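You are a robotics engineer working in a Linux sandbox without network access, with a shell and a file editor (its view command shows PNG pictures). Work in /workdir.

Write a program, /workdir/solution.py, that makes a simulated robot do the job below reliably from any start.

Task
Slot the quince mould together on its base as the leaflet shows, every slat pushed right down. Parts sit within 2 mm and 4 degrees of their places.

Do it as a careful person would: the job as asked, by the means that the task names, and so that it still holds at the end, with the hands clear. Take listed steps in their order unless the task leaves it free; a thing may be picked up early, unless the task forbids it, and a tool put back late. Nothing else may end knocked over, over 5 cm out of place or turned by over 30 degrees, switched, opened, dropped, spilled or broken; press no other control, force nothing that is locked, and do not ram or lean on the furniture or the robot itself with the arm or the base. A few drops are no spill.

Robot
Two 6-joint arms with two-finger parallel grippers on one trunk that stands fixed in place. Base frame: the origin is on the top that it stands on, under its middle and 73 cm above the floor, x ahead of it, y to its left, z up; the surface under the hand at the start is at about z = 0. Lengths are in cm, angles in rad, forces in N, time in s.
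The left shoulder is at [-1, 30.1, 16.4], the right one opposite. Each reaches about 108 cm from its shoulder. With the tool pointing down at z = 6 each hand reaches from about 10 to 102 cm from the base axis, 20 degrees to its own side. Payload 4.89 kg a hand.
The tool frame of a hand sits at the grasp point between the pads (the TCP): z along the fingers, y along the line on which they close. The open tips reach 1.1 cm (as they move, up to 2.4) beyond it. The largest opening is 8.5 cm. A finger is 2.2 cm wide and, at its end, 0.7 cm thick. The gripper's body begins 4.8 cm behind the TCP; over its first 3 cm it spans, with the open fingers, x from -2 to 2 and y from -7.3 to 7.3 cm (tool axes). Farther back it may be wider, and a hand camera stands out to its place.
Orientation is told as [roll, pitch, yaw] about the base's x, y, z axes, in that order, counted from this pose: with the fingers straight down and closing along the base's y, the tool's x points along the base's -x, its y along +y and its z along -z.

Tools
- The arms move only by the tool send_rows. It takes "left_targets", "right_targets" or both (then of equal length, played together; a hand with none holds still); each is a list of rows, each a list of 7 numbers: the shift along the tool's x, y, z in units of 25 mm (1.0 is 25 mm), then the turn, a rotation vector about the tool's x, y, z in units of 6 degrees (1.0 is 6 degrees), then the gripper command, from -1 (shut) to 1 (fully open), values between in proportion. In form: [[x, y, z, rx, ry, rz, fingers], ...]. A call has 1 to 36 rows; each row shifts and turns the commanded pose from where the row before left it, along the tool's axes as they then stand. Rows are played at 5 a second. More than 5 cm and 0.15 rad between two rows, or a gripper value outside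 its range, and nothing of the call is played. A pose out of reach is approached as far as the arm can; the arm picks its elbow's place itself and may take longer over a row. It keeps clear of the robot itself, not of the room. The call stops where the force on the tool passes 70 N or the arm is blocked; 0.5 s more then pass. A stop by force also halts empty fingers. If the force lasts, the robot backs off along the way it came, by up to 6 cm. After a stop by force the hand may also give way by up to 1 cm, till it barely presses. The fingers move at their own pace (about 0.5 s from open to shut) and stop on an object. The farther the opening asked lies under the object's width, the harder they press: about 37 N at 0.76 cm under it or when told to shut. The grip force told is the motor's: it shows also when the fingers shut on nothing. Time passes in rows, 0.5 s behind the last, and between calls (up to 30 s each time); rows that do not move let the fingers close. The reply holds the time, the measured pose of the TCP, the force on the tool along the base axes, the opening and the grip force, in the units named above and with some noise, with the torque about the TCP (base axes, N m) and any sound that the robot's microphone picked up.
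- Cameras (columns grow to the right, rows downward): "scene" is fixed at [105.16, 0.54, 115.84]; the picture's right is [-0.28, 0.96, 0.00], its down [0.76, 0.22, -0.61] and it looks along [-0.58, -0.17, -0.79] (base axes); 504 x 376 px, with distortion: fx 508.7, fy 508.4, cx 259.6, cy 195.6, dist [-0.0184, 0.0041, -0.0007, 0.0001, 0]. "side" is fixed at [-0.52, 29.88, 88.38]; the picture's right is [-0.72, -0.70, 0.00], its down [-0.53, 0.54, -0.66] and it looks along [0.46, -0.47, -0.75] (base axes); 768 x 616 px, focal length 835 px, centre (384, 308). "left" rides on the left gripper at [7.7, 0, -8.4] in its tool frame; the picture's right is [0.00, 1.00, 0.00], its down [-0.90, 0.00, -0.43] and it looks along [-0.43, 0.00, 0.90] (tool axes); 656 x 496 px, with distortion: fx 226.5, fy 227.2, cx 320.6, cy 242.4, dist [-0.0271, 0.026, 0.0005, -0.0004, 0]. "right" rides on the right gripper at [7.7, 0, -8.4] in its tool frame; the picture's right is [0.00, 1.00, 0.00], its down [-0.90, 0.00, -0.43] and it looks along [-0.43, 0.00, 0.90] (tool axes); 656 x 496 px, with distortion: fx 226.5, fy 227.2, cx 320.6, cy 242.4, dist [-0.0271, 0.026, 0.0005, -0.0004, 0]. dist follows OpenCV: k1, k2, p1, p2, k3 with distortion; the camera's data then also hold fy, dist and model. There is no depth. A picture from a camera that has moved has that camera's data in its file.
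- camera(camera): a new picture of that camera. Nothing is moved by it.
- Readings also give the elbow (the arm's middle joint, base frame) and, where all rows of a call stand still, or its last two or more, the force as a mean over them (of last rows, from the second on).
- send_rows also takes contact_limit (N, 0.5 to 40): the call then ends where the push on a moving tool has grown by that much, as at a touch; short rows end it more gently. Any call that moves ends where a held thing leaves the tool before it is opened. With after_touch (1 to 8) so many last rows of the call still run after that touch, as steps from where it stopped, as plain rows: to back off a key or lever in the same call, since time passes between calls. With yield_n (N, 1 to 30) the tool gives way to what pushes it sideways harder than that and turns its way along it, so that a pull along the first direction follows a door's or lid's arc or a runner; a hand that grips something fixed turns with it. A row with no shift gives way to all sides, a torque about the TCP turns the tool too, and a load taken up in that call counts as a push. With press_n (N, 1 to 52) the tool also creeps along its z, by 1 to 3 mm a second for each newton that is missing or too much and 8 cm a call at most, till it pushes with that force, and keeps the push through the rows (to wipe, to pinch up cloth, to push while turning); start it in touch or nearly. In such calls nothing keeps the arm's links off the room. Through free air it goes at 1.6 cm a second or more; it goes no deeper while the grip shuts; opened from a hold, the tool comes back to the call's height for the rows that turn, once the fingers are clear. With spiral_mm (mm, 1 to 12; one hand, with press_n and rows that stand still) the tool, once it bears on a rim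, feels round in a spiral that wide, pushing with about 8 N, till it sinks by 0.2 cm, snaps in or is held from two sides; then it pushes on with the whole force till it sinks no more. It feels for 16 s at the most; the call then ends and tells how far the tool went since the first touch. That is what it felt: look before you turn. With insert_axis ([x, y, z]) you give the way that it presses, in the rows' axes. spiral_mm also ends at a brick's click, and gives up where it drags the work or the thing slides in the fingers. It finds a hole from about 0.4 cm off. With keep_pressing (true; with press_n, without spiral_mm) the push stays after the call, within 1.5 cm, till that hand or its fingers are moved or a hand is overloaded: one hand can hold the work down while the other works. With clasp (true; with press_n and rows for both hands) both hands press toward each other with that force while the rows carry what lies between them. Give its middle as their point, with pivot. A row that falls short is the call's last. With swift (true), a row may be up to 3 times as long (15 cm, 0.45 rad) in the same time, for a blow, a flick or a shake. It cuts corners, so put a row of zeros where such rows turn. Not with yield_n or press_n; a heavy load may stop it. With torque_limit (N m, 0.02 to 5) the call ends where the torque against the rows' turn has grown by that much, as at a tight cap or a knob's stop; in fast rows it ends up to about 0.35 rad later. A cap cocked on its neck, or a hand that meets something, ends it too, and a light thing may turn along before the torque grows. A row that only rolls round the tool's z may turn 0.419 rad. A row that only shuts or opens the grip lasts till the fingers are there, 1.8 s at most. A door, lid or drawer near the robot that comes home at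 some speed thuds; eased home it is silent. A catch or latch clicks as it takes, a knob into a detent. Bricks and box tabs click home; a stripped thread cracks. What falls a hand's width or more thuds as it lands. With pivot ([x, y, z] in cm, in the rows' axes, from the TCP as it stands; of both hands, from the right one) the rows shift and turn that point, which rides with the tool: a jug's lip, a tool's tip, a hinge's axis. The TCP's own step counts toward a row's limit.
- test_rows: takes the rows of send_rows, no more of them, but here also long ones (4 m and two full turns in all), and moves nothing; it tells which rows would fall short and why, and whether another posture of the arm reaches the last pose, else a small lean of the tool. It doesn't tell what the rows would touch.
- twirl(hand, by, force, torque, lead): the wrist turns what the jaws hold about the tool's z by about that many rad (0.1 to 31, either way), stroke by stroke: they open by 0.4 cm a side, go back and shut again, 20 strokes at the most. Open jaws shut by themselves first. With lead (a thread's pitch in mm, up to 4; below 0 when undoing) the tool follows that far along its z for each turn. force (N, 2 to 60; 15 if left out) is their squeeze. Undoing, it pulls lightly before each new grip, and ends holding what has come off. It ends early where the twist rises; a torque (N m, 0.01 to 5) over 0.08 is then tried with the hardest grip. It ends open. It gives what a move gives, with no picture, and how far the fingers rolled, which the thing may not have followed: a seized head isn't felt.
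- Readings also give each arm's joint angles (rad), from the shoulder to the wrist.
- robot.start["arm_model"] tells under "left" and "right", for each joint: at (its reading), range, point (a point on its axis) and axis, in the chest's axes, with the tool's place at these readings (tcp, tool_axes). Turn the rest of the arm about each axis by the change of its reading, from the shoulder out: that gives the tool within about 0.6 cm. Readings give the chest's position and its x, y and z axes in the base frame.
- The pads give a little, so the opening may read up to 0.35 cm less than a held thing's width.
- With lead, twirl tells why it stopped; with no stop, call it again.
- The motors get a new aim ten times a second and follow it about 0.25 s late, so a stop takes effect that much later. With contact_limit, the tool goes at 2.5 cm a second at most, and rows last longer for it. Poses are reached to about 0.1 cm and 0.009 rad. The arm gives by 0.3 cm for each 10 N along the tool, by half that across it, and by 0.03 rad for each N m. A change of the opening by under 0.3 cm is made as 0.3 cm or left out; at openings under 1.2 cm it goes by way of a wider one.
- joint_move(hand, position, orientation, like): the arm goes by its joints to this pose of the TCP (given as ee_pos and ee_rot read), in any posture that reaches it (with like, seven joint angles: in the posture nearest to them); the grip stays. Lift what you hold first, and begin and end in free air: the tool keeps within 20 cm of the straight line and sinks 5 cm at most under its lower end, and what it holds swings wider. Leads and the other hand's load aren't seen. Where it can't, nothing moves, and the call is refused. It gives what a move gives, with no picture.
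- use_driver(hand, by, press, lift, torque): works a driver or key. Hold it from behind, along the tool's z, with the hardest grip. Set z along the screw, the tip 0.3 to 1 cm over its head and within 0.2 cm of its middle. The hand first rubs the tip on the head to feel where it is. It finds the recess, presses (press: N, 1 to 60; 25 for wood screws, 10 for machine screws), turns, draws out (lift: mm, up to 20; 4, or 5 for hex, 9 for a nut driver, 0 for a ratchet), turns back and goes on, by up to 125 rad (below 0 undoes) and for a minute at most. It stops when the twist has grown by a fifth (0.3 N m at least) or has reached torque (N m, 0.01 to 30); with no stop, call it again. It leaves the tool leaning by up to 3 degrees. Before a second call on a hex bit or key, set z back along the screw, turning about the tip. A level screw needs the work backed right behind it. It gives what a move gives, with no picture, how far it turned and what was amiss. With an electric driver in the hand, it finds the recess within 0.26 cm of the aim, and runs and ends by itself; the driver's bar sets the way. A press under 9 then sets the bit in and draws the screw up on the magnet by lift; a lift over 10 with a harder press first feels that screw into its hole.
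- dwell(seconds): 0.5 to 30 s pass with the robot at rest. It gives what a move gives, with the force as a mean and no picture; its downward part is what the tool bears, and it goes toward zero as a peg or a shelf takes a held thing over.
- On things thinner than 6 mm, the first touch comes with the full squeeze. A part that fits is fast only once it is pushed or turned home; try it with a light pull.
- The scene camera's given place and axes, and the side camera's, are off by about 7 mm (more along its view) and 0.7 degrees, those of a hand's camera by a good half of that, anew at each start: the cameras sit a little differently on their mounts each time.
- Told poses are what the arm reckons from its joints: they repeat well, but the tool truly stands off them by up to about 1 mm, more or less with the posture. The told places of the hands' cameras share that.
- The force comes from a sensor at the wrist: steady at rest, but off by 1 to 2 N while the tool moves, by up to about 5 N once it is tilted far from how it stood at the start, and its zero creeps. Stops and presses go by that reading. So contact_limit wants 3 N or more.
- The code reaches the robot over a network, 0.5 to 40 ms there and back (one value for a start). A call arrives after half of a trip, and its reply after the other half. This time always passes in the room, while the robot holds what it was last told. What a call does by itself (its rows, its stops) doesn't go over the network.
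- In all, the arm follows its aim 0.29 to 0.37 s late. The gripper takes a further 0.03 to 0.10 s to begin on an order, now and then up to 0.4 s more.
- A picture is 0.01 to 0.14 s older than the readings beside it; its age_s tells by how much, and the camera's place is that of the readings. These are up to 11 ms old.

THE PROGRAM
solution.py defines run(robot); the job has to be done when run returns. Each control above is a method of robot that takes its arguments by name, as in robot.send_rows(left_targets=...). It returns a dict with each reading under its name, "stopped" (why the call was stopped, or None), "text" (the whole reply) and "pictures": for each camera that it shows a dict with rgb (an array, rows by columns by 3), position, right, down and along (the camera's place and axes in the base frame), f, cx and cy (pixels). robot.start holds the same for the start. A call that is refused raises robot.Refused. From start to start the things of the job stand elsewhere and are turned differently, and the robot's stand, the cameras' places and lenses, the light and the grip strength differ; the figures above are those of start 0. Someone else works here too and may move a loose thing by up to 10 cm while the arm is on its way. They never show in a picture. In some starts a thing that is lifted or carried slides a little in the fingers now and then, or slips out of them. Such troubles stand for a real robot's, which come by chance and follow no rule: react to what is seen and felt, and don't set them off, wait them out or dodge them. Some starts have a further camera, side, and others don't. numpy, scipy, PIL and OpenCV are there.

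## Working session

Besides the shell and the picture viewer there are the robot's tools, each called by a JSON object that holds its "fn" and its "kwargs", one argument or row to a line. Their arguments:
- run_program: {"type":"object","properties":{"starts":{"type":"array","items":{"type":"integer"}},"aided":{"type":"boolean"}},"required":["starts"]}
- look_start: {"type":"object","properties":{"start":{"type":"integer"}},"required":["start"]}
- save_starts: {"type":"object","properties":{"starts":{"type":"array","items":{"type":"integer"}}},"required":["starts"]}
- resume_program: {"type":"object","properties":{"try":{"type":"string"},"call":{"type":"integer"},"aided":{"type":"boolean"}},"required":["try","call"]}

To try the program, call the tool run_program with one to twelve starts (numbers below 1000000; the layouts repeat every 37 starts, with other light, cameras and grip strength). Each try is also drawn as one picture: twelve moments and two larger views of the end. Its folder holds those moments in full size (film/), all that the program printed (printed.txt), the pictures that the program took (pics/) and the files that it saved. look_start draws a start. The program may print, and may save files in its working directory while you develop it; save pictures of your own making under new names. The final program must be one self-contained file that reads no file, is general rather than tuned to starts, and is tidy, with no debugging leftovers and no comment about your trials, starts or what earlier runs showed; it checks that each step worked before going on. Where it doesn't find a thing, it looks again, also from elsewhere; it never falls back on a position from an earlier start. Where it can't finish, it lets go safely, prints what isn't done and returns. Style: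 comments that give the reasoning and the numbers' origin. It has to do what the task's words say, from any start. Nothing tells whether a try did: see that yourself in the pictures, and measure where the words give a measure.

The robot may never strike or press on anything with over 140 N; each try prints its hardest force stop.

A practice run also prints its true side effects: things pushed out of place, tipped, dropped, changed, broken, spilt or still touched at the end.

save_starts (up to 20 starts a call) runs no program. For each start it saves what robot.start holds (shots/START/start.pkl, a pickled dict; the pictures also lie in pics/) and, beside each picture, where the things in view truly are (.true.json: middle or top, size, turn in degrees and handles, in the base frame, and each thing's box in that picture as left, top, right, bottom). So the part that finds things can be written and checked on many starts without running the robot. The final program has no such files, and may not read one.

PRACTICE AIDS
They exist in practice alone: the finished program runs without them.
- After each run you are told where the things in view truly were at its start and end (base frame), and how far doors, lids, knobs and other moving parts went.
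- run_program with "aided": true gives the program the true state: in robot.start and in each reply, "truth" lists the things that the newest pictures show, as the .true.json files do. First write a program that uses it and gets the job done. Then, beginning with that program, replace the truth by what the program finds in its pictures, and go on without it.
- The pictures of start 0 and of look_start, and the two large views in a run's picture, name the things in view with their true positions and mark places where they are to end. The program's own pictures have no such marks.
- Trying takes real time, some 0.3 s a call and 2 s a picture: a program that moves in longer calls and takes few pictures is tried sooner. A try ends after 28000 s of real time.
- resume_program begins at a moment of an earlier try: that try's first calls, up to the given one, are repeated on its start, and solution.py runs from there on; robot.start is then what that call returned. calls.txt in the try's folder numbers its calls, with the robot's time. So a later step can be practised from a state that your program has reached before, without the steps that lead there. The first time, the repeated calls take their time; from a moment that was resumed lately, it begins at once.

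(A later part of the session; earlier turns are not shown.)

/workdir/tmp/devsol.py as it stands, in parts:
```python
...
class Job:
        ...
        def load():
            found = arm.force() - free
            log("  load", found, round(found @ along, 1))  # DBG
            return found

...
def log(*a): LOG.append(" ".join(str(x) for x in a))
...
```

View /workdir/start0/pics/000_scene.png

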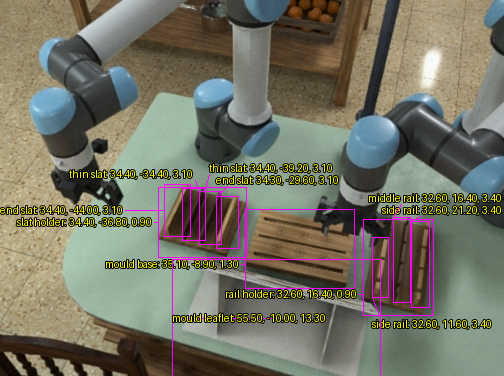

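```bash
cd /workdir; ls runs | tail -40; ls tmp | head -200 | tr '\n' ' '
```

```text
039_start84
040_start73
040_start78
040_start81
040_start84
041_start74
041_start76
041_start79
041_start81
042_start85
042_start86
042_start87
042_start88
042_start89
042_start90
042_start91
042_start92
042_start93
042_start94
042_start95
042_start96
043_start100
043_start101
043_start102
043_start103
043_start104
043_start105
043_start106
043_start107
043_start108
043_start97
043_start98
043_start99
044_start97
045_start101
045_start103
045_start105
045_start108
045_start97
045_start99
a.png b.png b_scene_grid.py b_scene_half.py bench.py bench_base.pkl bench_base.txt bench_t1.pkl bench_t2.pkl bench_t2.txt c.png c1.py cal.py cand.py chk.py d.png devsol.py ed.py eq.py exp_reach.py f1.py f2.py f3.py f4.py final_keep.py final_v7.py g1.py g10.py g2.py g3.py g3.txt g4.py g5.py g6.py g7.pkl g7.py g8.py g9.py m1.py m88.png m88b.png m97.png meas.py mont.py p1.py p2.py p3.py putdown.py q97.py q97b.py q97c.py q97d.py q_table.py r1.py r79.py rimtest.py s1.py s2.py seq.py sp.py src_v1 src_v2 src_v3 src_v5 src_v6 src_v7 src_v7b sub.py t1.py t2.py t3.py t4.py t5.py t6.py t7.py t8.py tab.py v1.py v2.py v3.py v4.py 
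```

```bash
cd /workdir && cp -r src tmp/src_v8a && grep -h "sliding\|SLIDE" runs/045_*/log.txt | head -70; echo; cat tmp/q97.py; echo ------; cat tmp/cal.py; echo ------; cat tmp/q97c.py; echo -----; cat dbg.py
```

```text
SLIDE right True (32.04 -22.86 9.72 | 0.0 0.0 -9.2) [ 3.653 -0.591  0.   ] 8.1
  sliding True [-2.  -0.1  3.2]
  sliding True [-2.2  0.2  3.5]
  sliding True [-1.7  0.5  3.5]
SLIDE right False (41.37 -32.26 5.20 | 0.0 0.0 -3.4) [-8.685  0.517  0.   ] 2.5
  sliding True [ 0.5  0.  -0.2]
  sliding True [ 0.7  0.1 -0.1]
  sliding True [ 0.6  0.1 -0.2]
  sliding True [ 0.4  0.3 -0.4]
  sliding True [ 0.7  0.1 -0.3]
  sliding True [ 0.5 -0.4 -0.2]
SLIDE right False (37.63 -33.07 4.40 | 0.0 0.0 -3.3) [-3.694  0.211  0.   ] 4.8
  sliding True [ 0.2 -0.1 -0.4]
  sliding True [ 0.5  0.1 -0.1]
  sliding True [ 0.1 -0.1 -0.7]
SLIDE right False (34.57 -32.87 4.40 | 0.0 0.0 -3.4) [-6.189  0.368  0.   ] 5.3
  sliding True [ 0.   0.3 -0.3]
  sliding True [ 0.4 -0.1 -0.4]
  sliding True [ 0.2  0.2 -0.2]
  sliding True [-0.1  0.4 -0.3]
  sliding True [0.2 0.2 0. ]
SLIDE right False (29.62 -32.57 4.63 | -1.1 17.2 -3.8) [-3.692  0.237  0.   ] 6.0
  sliding True [ 0.3  0.  -0.4]
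  sliding True [ 0.3 -0.2 -0.3]
  sliding True [ 0.6 -0.3 -0.7]
SLIDE right False (41.11 -31.14 4.40 | 0.0 0.0 1.4) [-8.697 -0.217 -0.   ] 2.8
  sliding True [-0.2 -0.2 -0.4]
  sliding True [ 0.1 -0.3 -0.5]
  sliding True [-0.1  0.1 -0.3]
  sliding True [ 0.2 -0.3 -0.2]
  sliding True [ 0.4  0.1 -0.5]
  sliding True [ 0.3 -0.1 -0.2]
SLIDE right False (39.50 -27.00 4.40 | 0.0 0.0 -11.6) [-8.522  1.752  0.   ] 3.2
  sliding True [ 0.4  0.3 -0.5]
  sliding True [ 0.3  0.  -0.4]
  sliding True [ 0.4  0.1 -0.2]
  sliding True [ 0.6 -0.2 -0.5]
  sliding True [ 0.3  0.2 -0.3]
  sliding True [ 0.4 -0.2 -0.3]
SLIDE left True (33.87 5.91 3.30 | 0.0 0.0 -2.1) [-11.692   0.433   0.   ] 5.0
  sliding True [0.  0.8 5.2]
  sliding True [ 1.6 -0.1  2.3]
  sliding True [0.8 0.4 3. ]
  sliding True [0.5 0.3 2.8]
  sliding True [-0.4  0.6  3.2]
  sliding True [ 1.6 -1.3  4.9]
  sliding True [ 1.5 -0.3  3.3]
  sliding True [1.1 0.4 2.5]
SLIDE right False (40.96 -25.77 2.60 | 0.0 0.0 84.7) [-6.173  0.573  0.   ] 1.9
  sliding True [ 0.3  0.2 -0.1]
  sliding True [ 0.4 -0.4  0. ]
  sliding True [ 0.3 -0.1  0.2]
  sliding True [ 0.2 -0.1  0.3]
  sliding True [0.2 0.  0. ]
SLIDE right False (42.91 -34.51 4.40 | 0.0 0.0 4.6) [-8.672 -0.702  0.   ] 3.2
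  sliding True [1.1 0.5 0.3]
  sliding True [1.6 0.7 0.3]
  sliding True [1.2 0.  0.1]
  sliding True [1.3 0.3 0.2]
  sliding True [-0.1  0.2 -0.3]
  sliding True [1.2 0.2 0.4]
SLIDE right False (41.50 -31.33 4.40 | 0.0 0.0 -3.7) [-6.187  0.403  0.   ] 3.2
  sliding True [0.4 0.  0.1]
  sliding True [ 0.   0.  -0.2]
  sliding True [0.6 0.  0.1]
  sliding True [0.3 0.  0. ]
  sliding True [ 0.3  0.  -0.4]

import sys, json; sys.path.insert(0,'/workdir/tmp')
import numpy as np
from PIL import Image
from cand import *
def load(run,n,opening=0.6,err=None):
    p=json.load(open(f'/workdir/runs/{run}/pics/{n}.json')); p['rgb']=np.array(Image.open(f'/workdir/runs/{run}/pics/{n}.png').convert('RGB'))
    return View(p,err,opening)
def fmt(T):
    return "(%.2f %.2f %.2f | %.1f %.1f %.1f)" % (*T[:3, 3], *np.degrees(Rotation.from_matrix(T[:3, :3]).as_euler("xyz")))
if __name__=='__main__':
    for n in '291_right 299_right 301_left 331_left 335_left 337_left 339_left 341_left 367_left 370_left 372_left 375_left 404_left 410_left 439_left 444_left 591_left 597_left'.split():
        v=load('043_start97',n); print(n,fmt(v.hand))
------
from q97 import *
def calibrate(run,names,guess):
    sc=Scene(); base=sc.base; base.pose=guess; seen=[]
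    for n in names:
        view=load(run,n,0.0)
        T=sc.spot([view],base,search=np.inf)
        T=fit([view],sc.board_model(base),T,[1,1,1,.1,.1,.1],(1.5,1.5)).pose
        seen.append((view,inv(view.camera)@T))
    def miss(x):
        to_base, error = inv(base.pose @ at(*x[6:])), pose(x[:3], x[3:6])
        each = [twist(to_base @ view.told @ error @ T) / np.repeat([0.02, 0.0015], 3) for view, T in seen]
        return np.r_[np.concatenate(each), x[:3] / 0.4, x[3:6] / 0.01, x[8] / 0.02]
    f=least_squares(miss,np.zeros(10),x_scale='jac')
    return pose(f.x[:3],f.x[3:6]), levelled(base.pose@at(*f.x[6:]),BASE_TOP), np.abs(f.fun).max()
------
from cal import *
err,B,m=calibrate('043_start97',['027_left','030_left','032_left','035_left'],at(31.6,-8.8,2.6,np.radians(-86)))
print(twist(err).round(4),fmt(B),m)
sc=Scene(); part=sc.slats[1]; tiles=[]
for n in ['335_left','370_left','404_left','439_left']:
    v=load('043_start97',n,err=err)
    T=levelled(v.hand@at(2.4,0,0.4),11.6)
    ih=InHand(v,part)
    xs=np.arange(-3,3,0.03); r=np.array([ih.score(T@at(x),WIDE) for x in xs])
    out=[]
    for _ in range(5):
        x=xs[r.argmax()]; s0=r.max(); r[np.abs(xs-x)<0.15]=0
        s,g=ih.near(T@at(x)); out.append('%.2f:%.2f->%.2f (%.2f)'%(2.4+x,s0,g[0,3],s))
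    print(n,out, fmt(inv(v.hand)@T))
    im=np.array(Image.open(f'/workdir/runs/043_start97/pics/{n}.png').convert('RGB'))
    x0,y0,k=290,150,8
    c=cv2.resize(im[y0:y0+110,x0:x0+60],None,fx=k,fy=k,interpolation=cv2.INTER_CUBIC)
    c=np.clip(c*1.6,0,255).astype(np.uint8)
    for dx,col in ((0,(255,255,0)),(0.3,(0,255,255))):
        P=apply(T@at(dx),np.array([[-7.5,.5,0],[-7.5,.5,-4.3]]))
        for u,w in v.project(P): cv2.line(c,(int((u-x0+.5)*k),int((w-y0+.5)*k)),(int((u-x0+.5)*k)+40,int((w-y0+.5)*k)),col,1)
    tiles.append(c)
Image.fromarray(np.hstack(tiles)).resize((1280,587)).save('/workdir/tmp/a.png')
-----
import sys, pickle, numpy as np, cv2
sys.path.insert(0,'/workdir/src')
np.set_printoptions(precision=3,suppress=True,linewidth=200)
def overlay(view,edges,boxes=(),sc=2,margin=0.1,im=None,col=(255,0,0)):
    if im is None: im=cv2.resize(view.rgb.astype(np.uint8),None,fx=sc,fy=sc,interpolation=cv2.INTER_CUBIC)
    uv=view.project(edges[:,:3]); s=view.sees(edges[:,:3],boxes,margin)
    for p,k in zip(uv,s):
        cv2.circle(im,(int(round((p[0]+.5)*sc-.5)),int(round((p[1]+.5)*sc-.5))),1 if sc>1 else 0,col if k else (0,0,255),-1)
    return im
def save(fn,im): cv2.imwrite(fn,np.ascontiguousarray(im[...,::-1]))
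sys.path.insert(0,'/workdir/tmp')
def shots(run):
    import devsol
    out=[]
    for side,p,E,w,t in pickle.load(open(f'/workdir/runs/{run}/shots.pkl','rb')):
        p=dict(p); p['rgb']=cv2.imdecode(p.pop('png'),1); v=devsol.View(p,E,w); v.side=side; v.t=t; v.no=len(out); v.pic=p; v.E=E; v.w=w; out.append(v)
    return out
def sheet(fn,ims,cols=2,sc=1):
    ims=[np.asarray(i).astype(np.uint8) for i in ims]
    while len(ims)%cols: ims.append(ims[0]*0)
    M=np.vstack([np.hstack(ims[k:k+cols]) for k in range(0,len(ims),cols)])
    save(fn,cv2.resize(M,None,fx=sc,fy=sc,interpolation=cv2.INTER_AREA if sc<1 else cv2.INTER_CUBIC))
if __name__=='__main__':
    ims=[]
    for a in sys.argv[3:]:
        r,k=a.split(':'); S=shots(r); ims+=[S[int(i)].rgb for i in k.split(',')]
    sheet('/workdir/tmp/a.png',ims,int(sys.argv[1]),float(sys.argv[2]))
```

```bash
cd /workdir && grep -v NOTE runs/045_start99/log.txt | head -60; echo; grep -h "^leaflet" runs/04[015]_*/log.txt | awk '{printf "%.1f %.1f %.1f | ", $2,$3,$4}' | head -c 3500
```

```text
 spot 0 base (31.95 -8.39 2.51 | -0.5 -0.1 -74.9) 0.97 1067
 spot 1 base (32.14 -8.42 2.51 | 0.9 -0.0 -75.0) 0.19 178
 spot 1 base (31.45 -9.10 2.34 | 0.1 -0.1 -75.0) 1.0 945
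 spot 2 base (31.39 -8.99 2.35 | 0.1 -0.1 -75.0) 0.07 107
 spot 2 base (31.94 -8.31 2.36 | -0.1 -0.2 -74.9) 0.99 1061
 spot 3 base (31.94 -8.30 2.34 | 0.1 -0.3 -74.9) 1.0 1047
 spot 4 base (31.91 -8.26 2.48 | 0.2 -0.2 -74.8) 0.07 87
 spot 4 base (31.34 -7.60 2.35 | 0.3 -0.0 -74.9) 1.0 933
calib right [-0.112 -0.552 -0.553  0.002  0.002  0.002  0.698 -0.353 -0.001 -0.001] 2.9112902059830503
leaflet 46.70700000000001 -29.94800000000002 9.05129999999971
 spot 5 slat holder (32.74 -35.18 1.57 | -0.2 0.1 -4.0) 0.95 649
 spot 6 base (31.13 -8.98 1.97 | -0.2 -0.0 -74.8) 0.95 1043
 spot 7 base (30.92 -9.02 2.80 | 1.7 0.3 -75.2) 0.22 253
 spot 7 base (30.77 -9.44 1.92 | 0.4 -0.1 -74.9) 0.22 646
 spot 7 base (28.67 -1.68 1.91 | 0.6 -0.2 -74.9) 0.3 476
 spot 7 base (30.27 -7.58 1.92 | 0.5 -0.1 -74.9) 0.28 641
 spot 7 base (30.77 -9.44 1.92 | 0.4 -0.1 -74.9) 0.22 646
 spot 7 base (31.63 -12.63 1.94 | 0.4 -0.1 -74.9) 0.11 528
 spot 7 base (29.41 -4.41 1.92 | 0.6 -0.2 -74.9) 0.06 496
SETBACK Setback('the base was lost from sight')
 spot 8 base (31.12 -9.00 1.99 | -0.1 -0.1 -74.8) 0.96 1049
 spot 9 base (30.95 -9.04 2.82 | 1.7 0.9 -75.4) 0.18 241
 spot 9 base (30.78 -9.42 1.92 | 0.4 -0.1 -74.9) 0.22 668
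 spot 9 base (28.68 -1.67 1.91 | 0.6 -0.2 -74.9) 0.29 509
 spot 9 base (30.28 -7.57 1.92 | 0.5 -0.1 -74.9) 0.28 665
 spot 9 base (30.78 -9.42 1.92 | 0.4 -0.1 -74.9) 0.22 668
 spot 9 base (31.64 -12.63 1.93 | 0.4 -0.1 -74.9) 0.14 548
 spot 9 base (29.42 -4.40 1.92 | 0.6 -0.2 -74.9) 0.08 529
SETBACK Setback('the base was lost from sight')
 spot 10 base (31.14 -9.00 1.97 | -0.0 -0.1 -74.8) 0.96 1049
 spot 11 base (30.86 -9.03 2.70 | 2.6 -0.0 -75.0) 0.16 279
 spot 11 base (30.55 -8.52 1.89 | 0.1 -0.1 -74.9) 0.94 893
 spot 12 base (31.12 -8.96 1.93 | -0.2 0.0 -74.8) 0.83 903
 spot 12 base (31.13 -8.95 1.91 | -0.1 -0.1 -74.9) 0.95 1032
 spot 13 base (31.11 -8.94 1.90 | 0.1 -0.2 -74.8) 0.99 1040
 spot 14 base (31.07 -9.17 2.71 | 0.6 -0.9 -75.1) 0.12 150
 spot 14 base (31.71 -8.48 1.91 | 0.1 -0.1 -74.8) 0.96 916
calib left [ 0.583  0.297 -0.637  0.001  0.     0.002 -0.284 -0.537 -0.002 -0.001] 1.8008713137458063
leaflet 45.626 -30.363000000000014 8.301199999999708
 spot 15 rail holder (32.60 16.35 1.71 | 0.1 -0.1 -0.1) 0.96 738
 spot 16 rail holder (32.58 16.37 1.77 | -0.2 -0.1 -0.1) 0.82 508
 spot 16 rail holder (32.58 16.37 1.77 | -0.2 -0.1 -0.1) 0.82 507
 spot 17 rail holder (32.57 16.41 1.79 | 0.1 -0.2 -0.1) 0.75 279
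 spot 17 rail holder (32.57 16.41 1.79 | 0.1 -0.2 -0.1) 0.75 279
 part 17 (-0.01 -0.01 0.02 | -0.0 -0.3 0.0) 0.92 108
 grasp 18 (0.00 -0.01 0.61 | -0.1 -0.3 0.1) 0.69 w 0.6
 grasp 19 (-0.00 -0.00 0.61 | -0.1 -0.4 -0.1) 0.66 w 0.6
 spot 19 base (31.09 -8.33 2.62 | 0.3 0.0 -74.9) 1.0 737
 err [ 0.299 -0.018  6.388] [ 0.001 -0.003 -0.001]
 grasp 20 (-0.00 -0.00 0.61 | -0.1 -0.4 -0.2) 0.66 w 0.6
 spot 20 base (31.11 -8.33 2.60 | 0.3 -0.1 -75.0) 0.97 545
 err [-0.002 -0.04   0.077] [ 0.001 -0.003 -0.001]
 grasp 21 (0.00 -0.00 0.61 | -0.1 -0.4 -0.2) 0.67 w 0.6
 spot 21 base (31.11 -8.34 2.59 | 0.2 -0.1 -75.0) 0.98 543
 err [-0.06  -0.033  0.052] [ 0.001 -0.003 -0.001]
 grasp 22 (-0.00 -0.00 0.61 | -0.1 -0.4 -0.2) 0.67 w 0.6
 spot 22 base (31.11 -8.33 2.60 | 0.2 -0.1 -75.0) 0.94 540
 err [-0.053 -0.035  0.036] [ 0.001 -0.003 -0.001]
 grasp 23 (-0.00 -0.00 0.62 | -0.1 -0.4 -0.2) 0.63 w 0.6
 spot 23 base (31.10 -8.35 2.60 | 0.2 -0.1 -75.0) 1.0 547

46.9 -27.9 10.2 | 46.1 -29.7 10.7 | 46.6 -23.0 10.1 | 46.8 -29.7 3.6 | 47.4 -27.5 7.7 | 47.1 -29.7 7.8 | 46.8 -32.5 8.3 | 46.8 -24.7 7.7 | 46.9 -31.5 7.9 | 47.2 -29.2 11.3 | 47.2 -29.7 10.5 | 47.4 -28.1 10.8 | 47.1 -28.0 3.1 | 47.3 -28.0 3.1 | 47.1 -28.0 3.8 | 47.2 -28.1 3.8 | 47.2 -28.1 3.7 | 47.2 -28.0 3.7 | 47.2 -28.1 3.7 | 47.2 -28.1 3.7 | 47.2 -28.1 3.5 | 47.2 -28.0 3.8 | 47.2 -28.0 3.7 | 47.2 -28.1 3.7 | 47.2 -28.1 3.7 | 47.2 -28.1 3.7 | 47.2 -28.1 3.6 | 47.2 -28.1 3.8 | 47.2 -28.1 3.7 | 47.2 -28.0 3.5 | 47.2 -28.1 3.4 | 47.2 -28.2 3.7 | 47.3 -28.1 4.1 | 47.1 -28.0 3.0 | 37.0 -33.9 4.9 | 36.7 -35.6 6.2 | 37.2 -24.9 6.2 | 37.2 -33.3 6.0 | 37.2 -15.4 5.9 | 37.1 -33.6 5.9 | 37.0 -25.8 5.7 | 36.9 -34.6 6.3 | 46.2 -30.6 9.4 | 46.1 -29.6 9.4 | 46.2 -29.6 9.8 | 46.1 -7.7 7.3 | 46.4 -30.0 9.9 | 46.5 -30.1 3.8 | 46.2 -5.5 9.0 | 46.4 -13.6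 9.4 | 46.6 -28.6 9.7 | 46.6 -30.4 11.4 | 46.6 -24.2 10.5 | 46.6 -5.7 9.8 | 46.8 -28.8 8.8 | 50.7 -29.6 7.9 | 51.4 -30.2 9.8 | 51.5 -24.6 10.0 | 51.6 -19.1 9.8 | 47.1 -29.2 11.2 | 47.2 -29.7 10.1 | 47.3 -28.3 10.3 | 47.3 -28.2 7.5 | 47.4 -28.3 7.4 | 47.1 -29.8 9.8 | 46.8 -29.1 9.3 | 47.2 -26.2 10.3 | 47.1 -30.3 10.6 | 47.3 -29.9 9.4 | 47.3 -29.6 10.1 | 45.6 -30.0 10.4 | 46.1 -29.8 9.9 | 46.3 -29.6 9.4 | 46.3 -29.9 8.3 | 46.2 -29.4 -5.2 | 46.4 -29.7 -14.5 | 46.3 -29.7 -6.5 | 46.4 -29.5 -19.2 | 46.4 -29.6 -18.4 | 46.5 -5.6 8.6 | 46.2 -29.4 11.1 | 46.9 -28.8 13.5 | 46.7 -27.6 14.0 | 46.9 -23.8 11.9 | 46.8 -27.6 10.2 | 46.7 -27.4 5.3 | 46.8 -27.6 -5.1 | 46.8 -27.7 5.6 | 46.8 -27.7 -6.8 | 46.7 -27.6 10.6 | 47.2 -24.9 13.7 | 47.4 -25.0 14.1 | 47.6 -25.6 15.0 | 47.5 -20.4 12.7 | 47.6 -24.9 14.5 | 47.5 -24.8 13.8 | 47.7 -24.7 1.0 | 47.5 -24.4 10.0 | 47.5 -24.5 -17.1 | 47.5 -24.3 -8.7 | 51.6 -24.5 -21.1 | 41.2 -4.6 24.1 | 41.0 7.7 20.6 | 41.4 6.6 24.2 | 41.2 10.1 24.3 | 54.8 9.2 24.3 | 52.4 7.7 24.2 | 41.0 -10.8 7.2 | 41.2 -11.0 22.4 | 47.3 -33.2 8.4 | 47.2 -32.8 8.5 | 47.5 -19.7 6.7 | 47.0 -31.3 3.8 | 47.0 -31.1 3.7 | 47.0 -31.1 -11.1 | 46.9 -31.0 -6.3 | 46.8 -31.0 -4.3 | 47.1 -31.2 1.9 | 47.0 -31.1 3.1 | 46.7 -29.9 9.1 | 45.6 -30.4 8.3 | 46.5 -29.9 9.9 | 46.6 -29.7 8.7 | 46.7 -29.6 -1.2 | 46.6 -30.0 8.6 | 
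```

```bash
cd /workdir && grep -c "^leaflet 3[67]" runs/04[015]_*/log.txt | grep -v ":0"; grep -c "^leaflet 41" runs/04[015]_*/log.txt | grep -v ":0";  grep -c "^leaflet 5" runs/04[015]_*/log.txt | grep -v ":0"; python3 - <<'E'
import json,glob
seen={}
for f in sorted(glob.glob('/workdir/shots/*/pics/*scene.true.json')+glob.glob('/workdir/shots/*/*scene.true.json')):
    t=json.load(open(f)); t=t['things'] if isinstance(t,dict) else t
    d={q['name']:q for q in t}
    s=int(f.split('/')[3])
    seen[s]=' '.join('%s %s %s'%(k[:6],d[k].get('centre',d[k].get('middle'))[:2],d[k].get('yaw')) for k in ('mould leaflet','mould base','rail holder','slat holder') if k in d)
for s in sorted(seen): print(s,seen[s])
print(d['mould leaflet'])
E
```

```text
runs/040_start84/log.txt:8
runs/045_start108/log.txt:4
runs/041_start79/log.txt:4
runs/045_start108/log.txt:3
0 mould  [55.5, -10.0] -90.0 mould  [35.1, -8.9] -87.0 rail h [32.6, 16.4] -90.0 slat h [34.4, -36.8] -90.0
1 mould  [56.2, -12.1] -91.0 mould  [34.0, -6.6] -82.0 rail h [32.6, 16.4] -90.0 slat h [33.8, -35.2] -79.0
2 mould  [55.7, -9.3] -90.0 mould  [34.3, -6.3] -89.0 rail h [32.6, 16.4] -90.0 slat h [32.2, -34.8] -100.0
3 mould  [61.3, -8.5] -89.0 mould  [33.7, -8.5] 69.0 rail h [37.2, 16.6] -89.0 slat h [37.5, -35.7] -87.0
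4 mould  [55.9, -12.0] -89.0 mould  [28.5, -5.3] -17.0 rail h [32.6, 16.4] -90.0 slat h [35.1, -36.2] -87.0
5 mould  [60.5, -10.0] -90.0 mould  [34.2, -10.3] -104.0 rail h [37.6, 16.4] -90.0 slat h [38.4, -37.4] -92.0
6 mould  [55.5, -20.7] -89.0 mould  [27.8, -9.1] -124.0 rail h [32.6, 16.4] -90.0 slat h [32.6, -36.3] -91.0
7 mould  [56.3, -8.7] -91.0 mould  [33.4, -7.2] -98.0 rail h [32.6, 16.4] -90.0 slat h [35.0, -36.7] -86.0
8 mould  [51.4, -9.9] -91.0 mould  [24.2, -9.1] -127.0 rail h [27.3, 16.3] -89.0 slat h [27.4, -36.3] -92.0
9 mould  [61.4, -10.0] -91.0 mould  [37.0, -7.6] -107.0 rail h [37.6, 16.4] -90.0 slat h [38.8, -37.1] -90.0
10 mould  [46.1, -13.7] -91.0 mould  [22.9, -11.6] -91.0 rail h [22.6, 16.4] -90.0
11 mould  [55.8, -15.4] -90.0 mould  [31.3, -8.4] 103.0 rail h [32.6, 16.4] -90.0 slat h [30.4, -36.6] -105.0
12 mould  [60.5, -10.0] -90.0 mould  [34.9, -8.6] 53.0 rail h [37.6, 16.4] -90.0 slat h [38.3, -35.8] -92.0
13 mould  [55.5, -10.0] -90.0 mould  [32.8, -7.8] -88.0 rail h [32.6, 16.4] -90.0 slat h [33.0, -36.8] -97.0
14 mould  [56.3, -11.3] -91.0 mould  [33.2, -6.5] -87.0 rail h [32.6, 16.4] -90.0 slat h [30.8, -37.4] -108.0
15 mould  [55.5, -10.0] -90.0 mould  [30.1, -10.7] -63.0 rail h [32.6, 16.4] -90.0 slat h [34.0, -37.0] -90.0
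16 mould  [50.9, -11.9] -91.0 mould  [27.3, -10.9] -81.0 rail h [27.6, 16.4] -90.0 slat h [30.2, -37.3] -88.0
17 mould  [56.0, -11.8] -90.0 mould  [28.7, -10.4] -147.0 rail h [32.6, 16.4] -90.0 slat h [33.9, -36.0] -90.0
18 mould  [50.5, -10.0] -90.0 mould  [27.8, -12.0] -95.0 rail h [27.6, 16.4] -90.0 slat h [29.0, -37.0] -90.0
19 mould  [61.2, -19.5] -91.0 mould  [33.9, -9.1] -95.0 rail h [37.6, 16.4] -90.0 slat h [38.5, -35.6] -102.0
20 mould  [56.3, -5.3] -89.0 mould  [32.7, -9.7] -76.0 rail h [31.4, 16.2] -82.0 slat h [32.9, -37.2] -90.0
21 mould  [55.5, -10.0] -90.0 mould  [33.3, -7.3] -99.0 rail h [32.6, 16.4] -90.0
22 mould  [50.5, -10.0] -90.0 mould  [27.9, -12.3] -91.0 rail h [27.6, 16.4] -90.0 slat h [29.0, -37.0] -90.0
23 mould  [56.2, -11.8] -91.0 mould  [31.6, -8.8] -86.0 rail h [32.6, 16.4] -90.0 slat h [33.6, -36.5] -85.0
24 mould  [55.5, -10.0] -90.0 mould  [27.9, -8.2] 38.0 rail h [32.6, 16.4] -90.0 slat h [32.4, -36.7] -95.0
25 mould  [55.5, -10.0] -90.0 mould  [31.1, -8.3] 105.0 rail h [32.6, 16.4] -90.0 slat h [32.6, -35.0] -94.0
26 mould  [55.5, -11.5] -90.0 mould  [28.8, -6.5] -13.0 rail h [32.6, 16.4] -90.0 slat h [34.4, -34.5] -87.0
27 mould  [56.2, -10.1] -89.0 mould  [31.7, -10.2] -102.0 rail h [32.6, 16.4] -90.0 slat h [33.6, -36.2] -93.0
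28 mould  [56.6, -7.9] -90.0 mould  [32.4, -11.5] -82.0 rail h [32.6, 16.4] -90.0 slat h [34.0, -37.0] -90.0
29 mould  [55.5, -10.0] -90.0 mould  [35.5, -9.2] -90.0 rail h [32.6, 16.4] -90.0 slat h [31.8, -37.1] -93.0
30 mould  [55.5, -10.0] -90.0 mould  [29.4, -8.0] 17.0 rail h [32.6, 16.4] -90.0 slat h [32.5, -36.9] -103.0
31 mould  [55.8, -8.1] -91.0 mould  [32.7, -9.7] -103.0 rail h [32.6, 16.4] -90.0 slat h [32.4, -36.4] -89.0
32 mould  [56.3, -10.3] -90.0 mould  [28.4, -10.9] 40.0 rail h [32.6, 16.4] -90.0 slat h [34.0, -37.0] -90.0
33 mould  [55.9, -10.9] -90.0 mould  [35.0, -9.1] -86.0 rail h [32.6, 16.4] -90.0 slat h [33.1, -35.0] -97.0
34 mould  [56.6, -5.2] -90.0 mould  [34.9, -10.8] -94.0 rail h [32.6, 16.4] -90.0 slat h [31.9, -36.4] -95.0
35 mould  [50.5, -10.0] -90.0 mould  [29.5, -11.4] -85.0 rail h [26.6, 15.6] -84.0 slat h [29.0, -37.0] -90.0
36 mould  [55.5, -10.0] -90.0 mould  [26.6, -11.7] -154.0 rail h [32.0, 16.3] -90.0 slat h [34.0, -37.0] -90.0
{'name': 'mould leaflet', 'centre': [61.4, -10.0, 13.3], 'size': [42.0, 19.3, 26.5], 'yaw': -91.0, 'tilt': 0, 'foot_top_z': [0.0, 26.5], 'box': [239, 117, 352, 233]}
```

```bash
cd /workdir && python3 - <<'E'
import glob,re,numpy as np
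for f in sorted(glob.glob('runs/0[34]*/log.txt')):
    name=None; cur=None; out=[]
    for l in open(f):
        if l.startswith('FOUND'): name=l[6:l.index('[')].strip()
        if l.startswith('SLIDE'):
            m=re.match(r'SLIDE (\w+) (\w+) \((.*?)\|.*\) \[(.*?)\]',l)
            if not m: cur=None; continue
            sh=np.array(m.group(4).split(),float); cur=[name,m.group(2),m.group(3).split()[2],sh/np.linalg.norm(sh),[]]; out.append(cur)
        if l.startswith('  sliding') and cur:
            m=re.search(r'\[(.*?)\]',l); cur[4].append(round(float(-np.array(m.group(1).split(),float)@cur[3]),1))
    for c in out: print(f[5:-8],c[0],c[1],c[2],c[4])
E
```

```text
036_start74 first thin slat False 2.60 [0.1, 0.9, 0.1, -0.6, 1.4]
036_start74 first thin slat False 2.60 [0.9]
036_start74 first thin slat True 3.13 [2.2, 6.4]
036_start74 first thin slat True 3.10 [1.0, -1.3, 0.6]
036_start74 first thin slat False 2.60 []
036_start74 first thin slat True 3.11 [1.6, 2.8, 2.0]
036_start74 first thin slat True 3.10 [2.0, -2.0, 1.0]
036_start74 first thin slat False 2.60 [-0.0, -0.2, -0.5]
036_start74 first thin slat False 2.60 [-0.1, 0.3, -0.0]
036_start75 first thin slat False 4.40 [0.3, -0.1, -0.1, 0.0, 0.1, -0.1]
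036_start75 first thin slat False 4.40 [-0.3, -0.1, -0.9]
036_start75 first thin slat False 4.40 [0.5, -0.2, 0.1]
036_start77 first thin slat False 4.40 [-0.1, 0.3, -0.4, 0.8, 0.3, 0.1]
036_start77 first thin slat True 4.36 [1.7, 1.1, 1.8]
036_start77 first thin slat False 4.40 [-0.6, -0.2, 0.3]
036_start77 first thin slat False 4.40 [-0.1, 1.1, 0.7]
036_start77 first thin slat False 2.60 [0.2, 0.3, 0.6]
038_start74 first thin slat True 3.14 [0.9, 0.4, -0.7, 1.0, 0.4, -0.4]
038_start74 first thin slat False 2.60 [-0.2, -0.1, -0.5, 0.9, 0.1]
038_start74 first thin slat False 2.60 [0.7, 0.3, -0.1]
038_start75 first thin slat True 8.96 [-0.3, 0.6, 0.6]
038_start75 first thin slat False 4.40 [0.1, 0.3, -0.1, -0.2, 0.5, 0.0]
038_start77 first thin slat False 4.40 [-0.1, 0.1, 0.0, -0.1, 0.0, -0.3]
038_start77 first thin slat False 4.40 [0.3, -0.3, 0.0, 0.1, 0.0, 0.4, 0.0, 0.0]
038_start77 first thin slat False 2.60 [0.2, -0.2, 0.1, 0.1, -0.3]
038_start77 first thin slat False 2.60 [0.0, -0.2, -0.1]
039_start74 first thin slat False 2.60 [0.9, -0.0, -0.2, 0.2, -0.0, 0.3]
039_start77 first thin slat False 4.40 [0.4, 0.4, 0.2, 0.3, -0.0]
039_start77 first thin slat False 4.40 [0.4, -0.1, 0.1, -0.1, 0.1, 0.1, -0.3, 0.4]
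039_start82 second thin slat False 4.40 [4.5]
039_start82 second thin slat True 4.58 [0.7, 0.6, 2.0, 1.6, 2.0]
039_start82 second thin slat True 4.47 [0.3, 0.4, 0.6]
039_start82 second thin slat False 4.40 [0.3, 0.3, 0.5]
039_start82 second thin slat False 4.40 [0.7, 4.1]
039_start82 second thin slat False 2.60 [4.2]
039_start82 second thin slat False 2.60 [4.4]
039_start82 second thin slat False 2.60 [5.6]
039_start82 second thin slat False 2.60 [1.2]
039_start82 second thin slat False 2.60 [4.5]
039_start82 second thin slat False 4.40 [2.1]
039_start82 second thin slat False 4.40 [0.2]
039_start82 second thin slat False 4.40 [5.3]
039_start82 second thin slat False 2.60 [4.9]
039_start82 second thin slat False 4.40 [0.4, 0.6, 0.8]
039_start82 second thin slat False 4.40 [0.3, 0.5, 0.0]
039_start82 second thin slat False 4.40 [0.8, -0.1, 0.4]
039_start83 middle rail True 5.28 [4.1]
039_start83 middle rail False 4.40 [0.4, 0.0, 1.1]
039_start83 middle rail True 5.12 [1.5, 1.8, 2.8]
039_start83 middle rail False 5.20 [2.3]
039_start83 middle rail True 5.23 [2.7, 0.9, 2.9]
039_start83 middle rail True 5.21 [1.5, 1.2]
039_start83 middle rail False 4.40 [1.0, 0.6, 1.1]
039_start83 middle rail True 4.95 [2.2, 2.8, 3.3]
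039_start83 middle rail False 5.20 [1.3, 1.4, 0.2]
039_start84 first side rail False 2.60 [0.1, 0.0, 0.2, 0.1, -0.1]
040_start81 first thin slat True 5.10 [2.3, 1.3, 2.2, 1.8, 2.5, 2.7]
040_start81 first thin slat False 4.40 [0.8, 0.7, 0.3]
040_start84 first side rail True 3.70 [1.5, 1.3, -0.1]
040_start84 first side rail True 3.70 [0.4, 0.1, 1.2]
040_start84 first side rail False 2.60 [0.4, 0.2, 0.6]
040_start84 first side rail False 2.60 [0.1, 0.4, -0.1, 0.3, 0.3, 0.5, 0.3, 0.1, 0.5, 0.1]
041_start74 first thin slat False 2.60 [0.5, 0.8, 0.8, 0.5, 1.1, 0.4]
045_start101 first thin slat True 9.72 [2.0, 2.2, 1.8]
045_start103 second thin slat False 5.20 [0.5, 0.7, 0.6, 0.4, 0.7, 0.5]
045_start103 second thin slat False 4.40 [0.2, 0.5, 0.1]
045_start103 second thin slat False 4.40 [-0.0, 0.4, 0.2, -0.1, 0.2]
045_start103 second thin slat False 4.63 [0.3, 0.3, 0.6]
045_start105 first thin slat False 4.40 [-0.2, 0.1, -0.1, 0.2, 0.4, 0.3]
045_start105 first end slat False 4.40 [0.3, 0.3, 0.4, 0.6, 0.3, 0.4]
045_start108 middle rail True 3.30 [-0.0, 1.6, 0.8, 0.5, -0.4, 1.6, 1.5, 1.1]
045_start108 second thin slat False 2.60 [0.3, 0.4, 0.3, 0.2, 0.2]
045_start97 first thin slat False 4.40 [1.1, 1.7, 1.2, 1.3, -0.1, 1.2]
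045_start99 second thin slat False 4.40 [0.4, 0.0, 0.6, 0.3, 0.3]
```

```bash
cd /workdir && ls runs/045_start108 | head; head -c 900 runs/045_start108/calls.txt; echo; python3 - <<'E'
import pickle,glob,numpy as np
for f in sorted(glob.glob('/workdir/shots/*/start.pkl'))[:40]:
    s=pickle.load(open(f,'rb'))
    print(f.split('/')[3], *[(np.round(s[a+'_ee_pos']), round(s[a+'_ee_rot'][2],2), round(s[a+'_joint angles'][-1]-s[a+'_joint angles'][0],2)) for a in ('left','right')])
m=s['arm_model']
for a in ('left','right'): print(a, m[a]['axis'][0], m[a]['axis'][-1], m[a]['range'])
E
```

```text
calls.txt
film
film.png
log.txt
pics
printed.txt
shots.pkl
solution.py
states.pkl
1 4.9 s send_rows
2 8.5 s send_rows
3 8.6 s test_rows
4 13.2 s send_rows
5 13.2 s camera
6 17.4 s send_rows
7 17.4 s camera
8 20.5 s send_rows
9 20.6 s camera
10 22.3 s send_rows
11 22.3 s camera
12 25.5 s send_rows
13 25.5 s camera
14 25.8 s test_rows
15 29.8 s send_rows
16 29.9 s camera
17 34.1 s send_rows
18 34.1 s test_rows
19 39.4 s send_rows
20 39.4 s camera
21 42.7 s send_rows
22 42.8 s camera
23 45.9 s send_rows
24 45.9 s camera
25 47.6 s send_rows
26 47.7 s camera
27 51.0 s send_rows
28 51.0 s camera
29 51.4 s test_rows
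30 55.5 s send_rows
31 55.5 s camera
32 56.4 s test_rows
33 58.6 s send_rows
34 58.7 s camera
35 59.6 s send_rows
36 63.3 s send_rows
37 63.3 s camera
38 65.2 s send_rows
39 65.3 s camera
40 66.9 s send_rows
41 66.9 s test_rows
42 69.3 s send_rows
43 70.6 s send_rows
44 72.4 s send_rows
45 72.5 s test_rows
46 74.9 s send_rows
47 74.9 s camera
48 75.0 s test_rows

0 (array([47.,  2., 30.]), 0.0, 0.0) (array([ 53., -52.,  27.]), -0.0, 0.0)
1 (array([64.,  9., 27.]), 0.0, 0.0) (array([ 50., -58.,  27.]), -0.0, 0.0)
10 (array([47., -1., 27.]), 0.0, 0.0) (array([ 65., -28.,  27.]), 0.0, 0.0)
11 (array([56., -1., 32.]), -0.0, -0.0) (array([ 53., -52.,  33.]), 0.0, 0.0)
12 (array([56.,  5., 35.]), 0.0, -0.0) (array([ 45., -45.,  24.]), 0.0, 0.0)
13 (array([47., -0., 26.]), -0.0, -0.0) (array([ 56., -54.,  33.]), 0.0, 0.0)
14 (array([47.,  4., 30.]), -0.0, -0.0) (array([ 50., -43.,  27.]), 0.0, -0.0)
15 (array([47., -0., 26.]), 0.0, 0.0) (array([ 54., -57.,  26.]), 0.0, 0.0)
16 (array([47., -7., 26.]), -0.0, -0.0) (array([ 56., -57.,  32.]), 0.0, 0.0)
17 (array([47., -1., 25.]), 0.0, 0.0) (array([ 51., -54.,  34.]), -0.0, 0.0)
18 (array([38., -5., 29.]), 0.0, 0.0) (array([ 31., -78.,  29.]), 0.0, 0.0)
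19 (array([39., -1., 35.]), -0.0, -0.0) (array([ 56., -58.,  25.]), -0.0, 0.0)
2 (array([64.,  7., 26.]), -0.0, -0.0) (array([ 49., -38.,  28.]), 0.0, 0.0)
20 (array([47.,  1., 28.]), 0.0, 0.0) (array([ 46., -52.,  26.]), 0.0, 0.0)
21 (array([56.,  4., 32.]), 0.0, 0.0) (array([ 61., -51.,  34.]), 0.0, 0.0)
22 (array([38., -5., 29.]), 0.0, 0.0) (array([ 31., -78.,  33.]), 0.0, 0.0)
23 (array([56.,  4., 26.]), 0.0, 0.0) (array([ 46., -40.,  26.]), 0.0, 0.0)
24 (array([39., -2., 35.]), 0.0, 0.0) (array([ 45., -53.,  28.]), 0.0, 0.0)
25 (array([56.,  0., 25.]), 0.0, 0.0) (array([ 55., -54.,  28.]), 0.0, 0.0)
26 (array([56.,  5., 33.]), 0.0, 0.0) (array([ 47., -38.,  26.]), 0.0, 0.0)
27 (array([56.,  4., 34.]), 0.0, 0.0) (array([ 41., -43.,  29.]), 0.0, 0.0)
28 (array([47., -2., 26.]), 0.0, 0.0) (array([ 48., -43.,  33.]), 0.0, 0.0)
29 (array([61.,  5., 29.]), 0.0, 0.0) (array([ 57., -55.,  30.]), -0.0, 0.0)
3 (array([56., -0., 34.]), -0.0, -0.0) (array([ 40., -46.,  33.]), 0.0, 0.0)
30 (array([60., -2., 28.]), 0.0, -0.0) (array([ 47., -51.,  34.]), 0.0, 0.0)
31 (array([47., -3., 30.]), 0.0, 0.0) (array([ 49., -51.,  33.]), 0.0, 0.0)
32 (array([47., -7., 26.]), 0.0, 0.0) (array([ 53., -50.,  28.]), -0.0, 0.0)
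33 (array([47., -3., 24.]), 0.0, 0.0) (array([ 48., -51.,  29.]), 0.0, -0.0)
34 (array([56.,  1., 25.]), 0.0, 0.0) (array([ 52., -56.,  27.]), 0.0, 0.0)
35 (array([39., -3., 34.]), 0.0, 0.0) (array([ 47., -49.,  33.]), 0.0, 0.0)
36 (array([47., -2., 26.]), 0.0, 0.0) (array([ 50., -57.,  30.]), 0.0, 0.0)
4 (array([56.,  5., 31.]), 0.0, 0.0) (array([ 59., -50.,  29.]), -0.0, 0.0)
5 (array([48.,  0., 28.]), 0.0, -0.0) (array([ 57., -48.,  32.]), 0.0, 0.0)
6 (array([56., -5., 32.]), 0.0, 0.0) (array([ 44., -46.,  33.]), -0.0, 0.0)
7 (array([56.,  6., 31.]), 0.0, 0.0) (array([ 47., -50.,  32.]), 0.0, 0.0)
8 (array([38., -6., 30.]), -0.0, -0.0) (array([ 31., -78.,  28.]), 0.0, 0.0)
9 (array([63.,  2., 26.]), -0.0, -0.0) (array([ 58., -51.,  34.]), 0.0, 0.0)
left [0.0, 0.0, -1.0] [-0.0006, -0.0002, 1.0] [[-2.96706, 2.96706], [-1.65806, 1.95477], [0.0, 0.0], [0.03491, 2.86234], [-1.15192, 4.76475], [-2.96706, 2.96706], [-3.05433, 3.05433]]
right [0.0, 0.0, 1.0] [-0.0003, -0.0001, -1.0] [[-2.96706, 2.96706], [-1.65806, 1.95477], [0.0, 0.0], [0.03491, 2.86234], [-1.15192, 4.76475], [-2.96706, 2.96706], [-3.05433, 3.05433]]
```

```bash
cd /workdir && nproc && cat tmp/cand.py | head -5; cat tmp/rimtest.py | head -40; ls runs/*/shots.pkl | wc -l; grep -l "lost from sight\|disagree\|was not found" runs/0[2-4]*/log.txt
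```

```text
2
"""Slot the quince mould together: three rails into the base's grooves, then four slats into their notches.

All seeing is done with the hands' cameras, by laying edge models of the boards and parts on the pictures.
A groove leaves only 0.6 mm either way, so each camera is first calibrated on the base. A part is taken from
its holder, lined up in pictures that show both it and the base, and set in by touch. A part that slides in the
import sys, json, os, glob, importlib
sys.path.insert(0,'/workdir/tmp')
import numpy as np
from PIL import Image
from multiprocessing import Pool
from scipy.optimize import least_squares
from numpy.linalg import inv
import final_v7 as O, cand as N
def load(M,run,n,opening,err=None):
    p=json.load(open(f'/workdir/runs/{run}/pics/{n}.json')); p['rgb']=np.array(Image.open(f'/workdir/runs/{run}/pics/{n}.png').convert('RGB'))
    return M.View(p,err,opening)
def calibrate(M,run,names):
    sc=M.Scene(); base=sc.base; seen=[]
    v=load(M,run,names[0],0.0); S=sc.spot([v],base,search=np.inf)
    if S is None: return None
    share=M.fit([v],sc.board_model(base),S,[1,1,.4,.015,.015,.1],(1.5,)).share
    for n in names[1:]:
        view=load(M,run,n,0.0)
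        T=sc.spot([view],base,search=np.inf)
        if T is None: return None
        T=M.fit([view],sc.board_model(base),T,[1,1,1,.1,.1,.1],(1.5,1.5)).pose
        seen.append((view,inv(view.camera)@T))
    def miss(x):
        to_base, error = inv(base.pose @ M.at(*x[6:])), M.pose(x[:3], x[3:6])
        each = [M.twist(to_base @ view.told @ error @ T) / np.repeat([0.02, 0.0015], 3) for view, T in seen]
        return np.r_[np.concatenate(each), x[:3] / 0.4, x[3:6] / 0.01, x[8] / 0.02]
    f=least_squares(miss,np.zeros(10),x_scale='jac')
    return M.pose(f.x[:3],f.x[3:6]), M.levelled(base.pose@M.at(*f.x[6:]),2.6), np.abs(f.fun).max(), share
def one(run):
    names=[os.path.basename(f)[:-4] for f in sorted(glob.glob(f'/workdir/runs/{run}/pics/*.png')) if '000_' not in f]
    side=names[-1].split('_')[1]; mine=[n for n in names if n.endswith(side)]
    right=[n for n in names if n.endswith('right')]; left=[n for n in names if n.endswith('left')]
    out=run
    for M in (O,N):
        c=calibrate(M,run,mine[:5])
        if c is None: out+=' | no cal'; continue
        err,B,m,sh=c; sc=M.Scene(); sc.base.pose=B
        hs=[]
        for board,n in ((sc.slat_holder,right[5]),(sc.rail_holder,left[5])):
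            v=load(M,run,n,0.0); T=sc.spot([v],board,search=np.inf)
172
runs/031_start14/log.txt
runs/045_start99/log.txt
```

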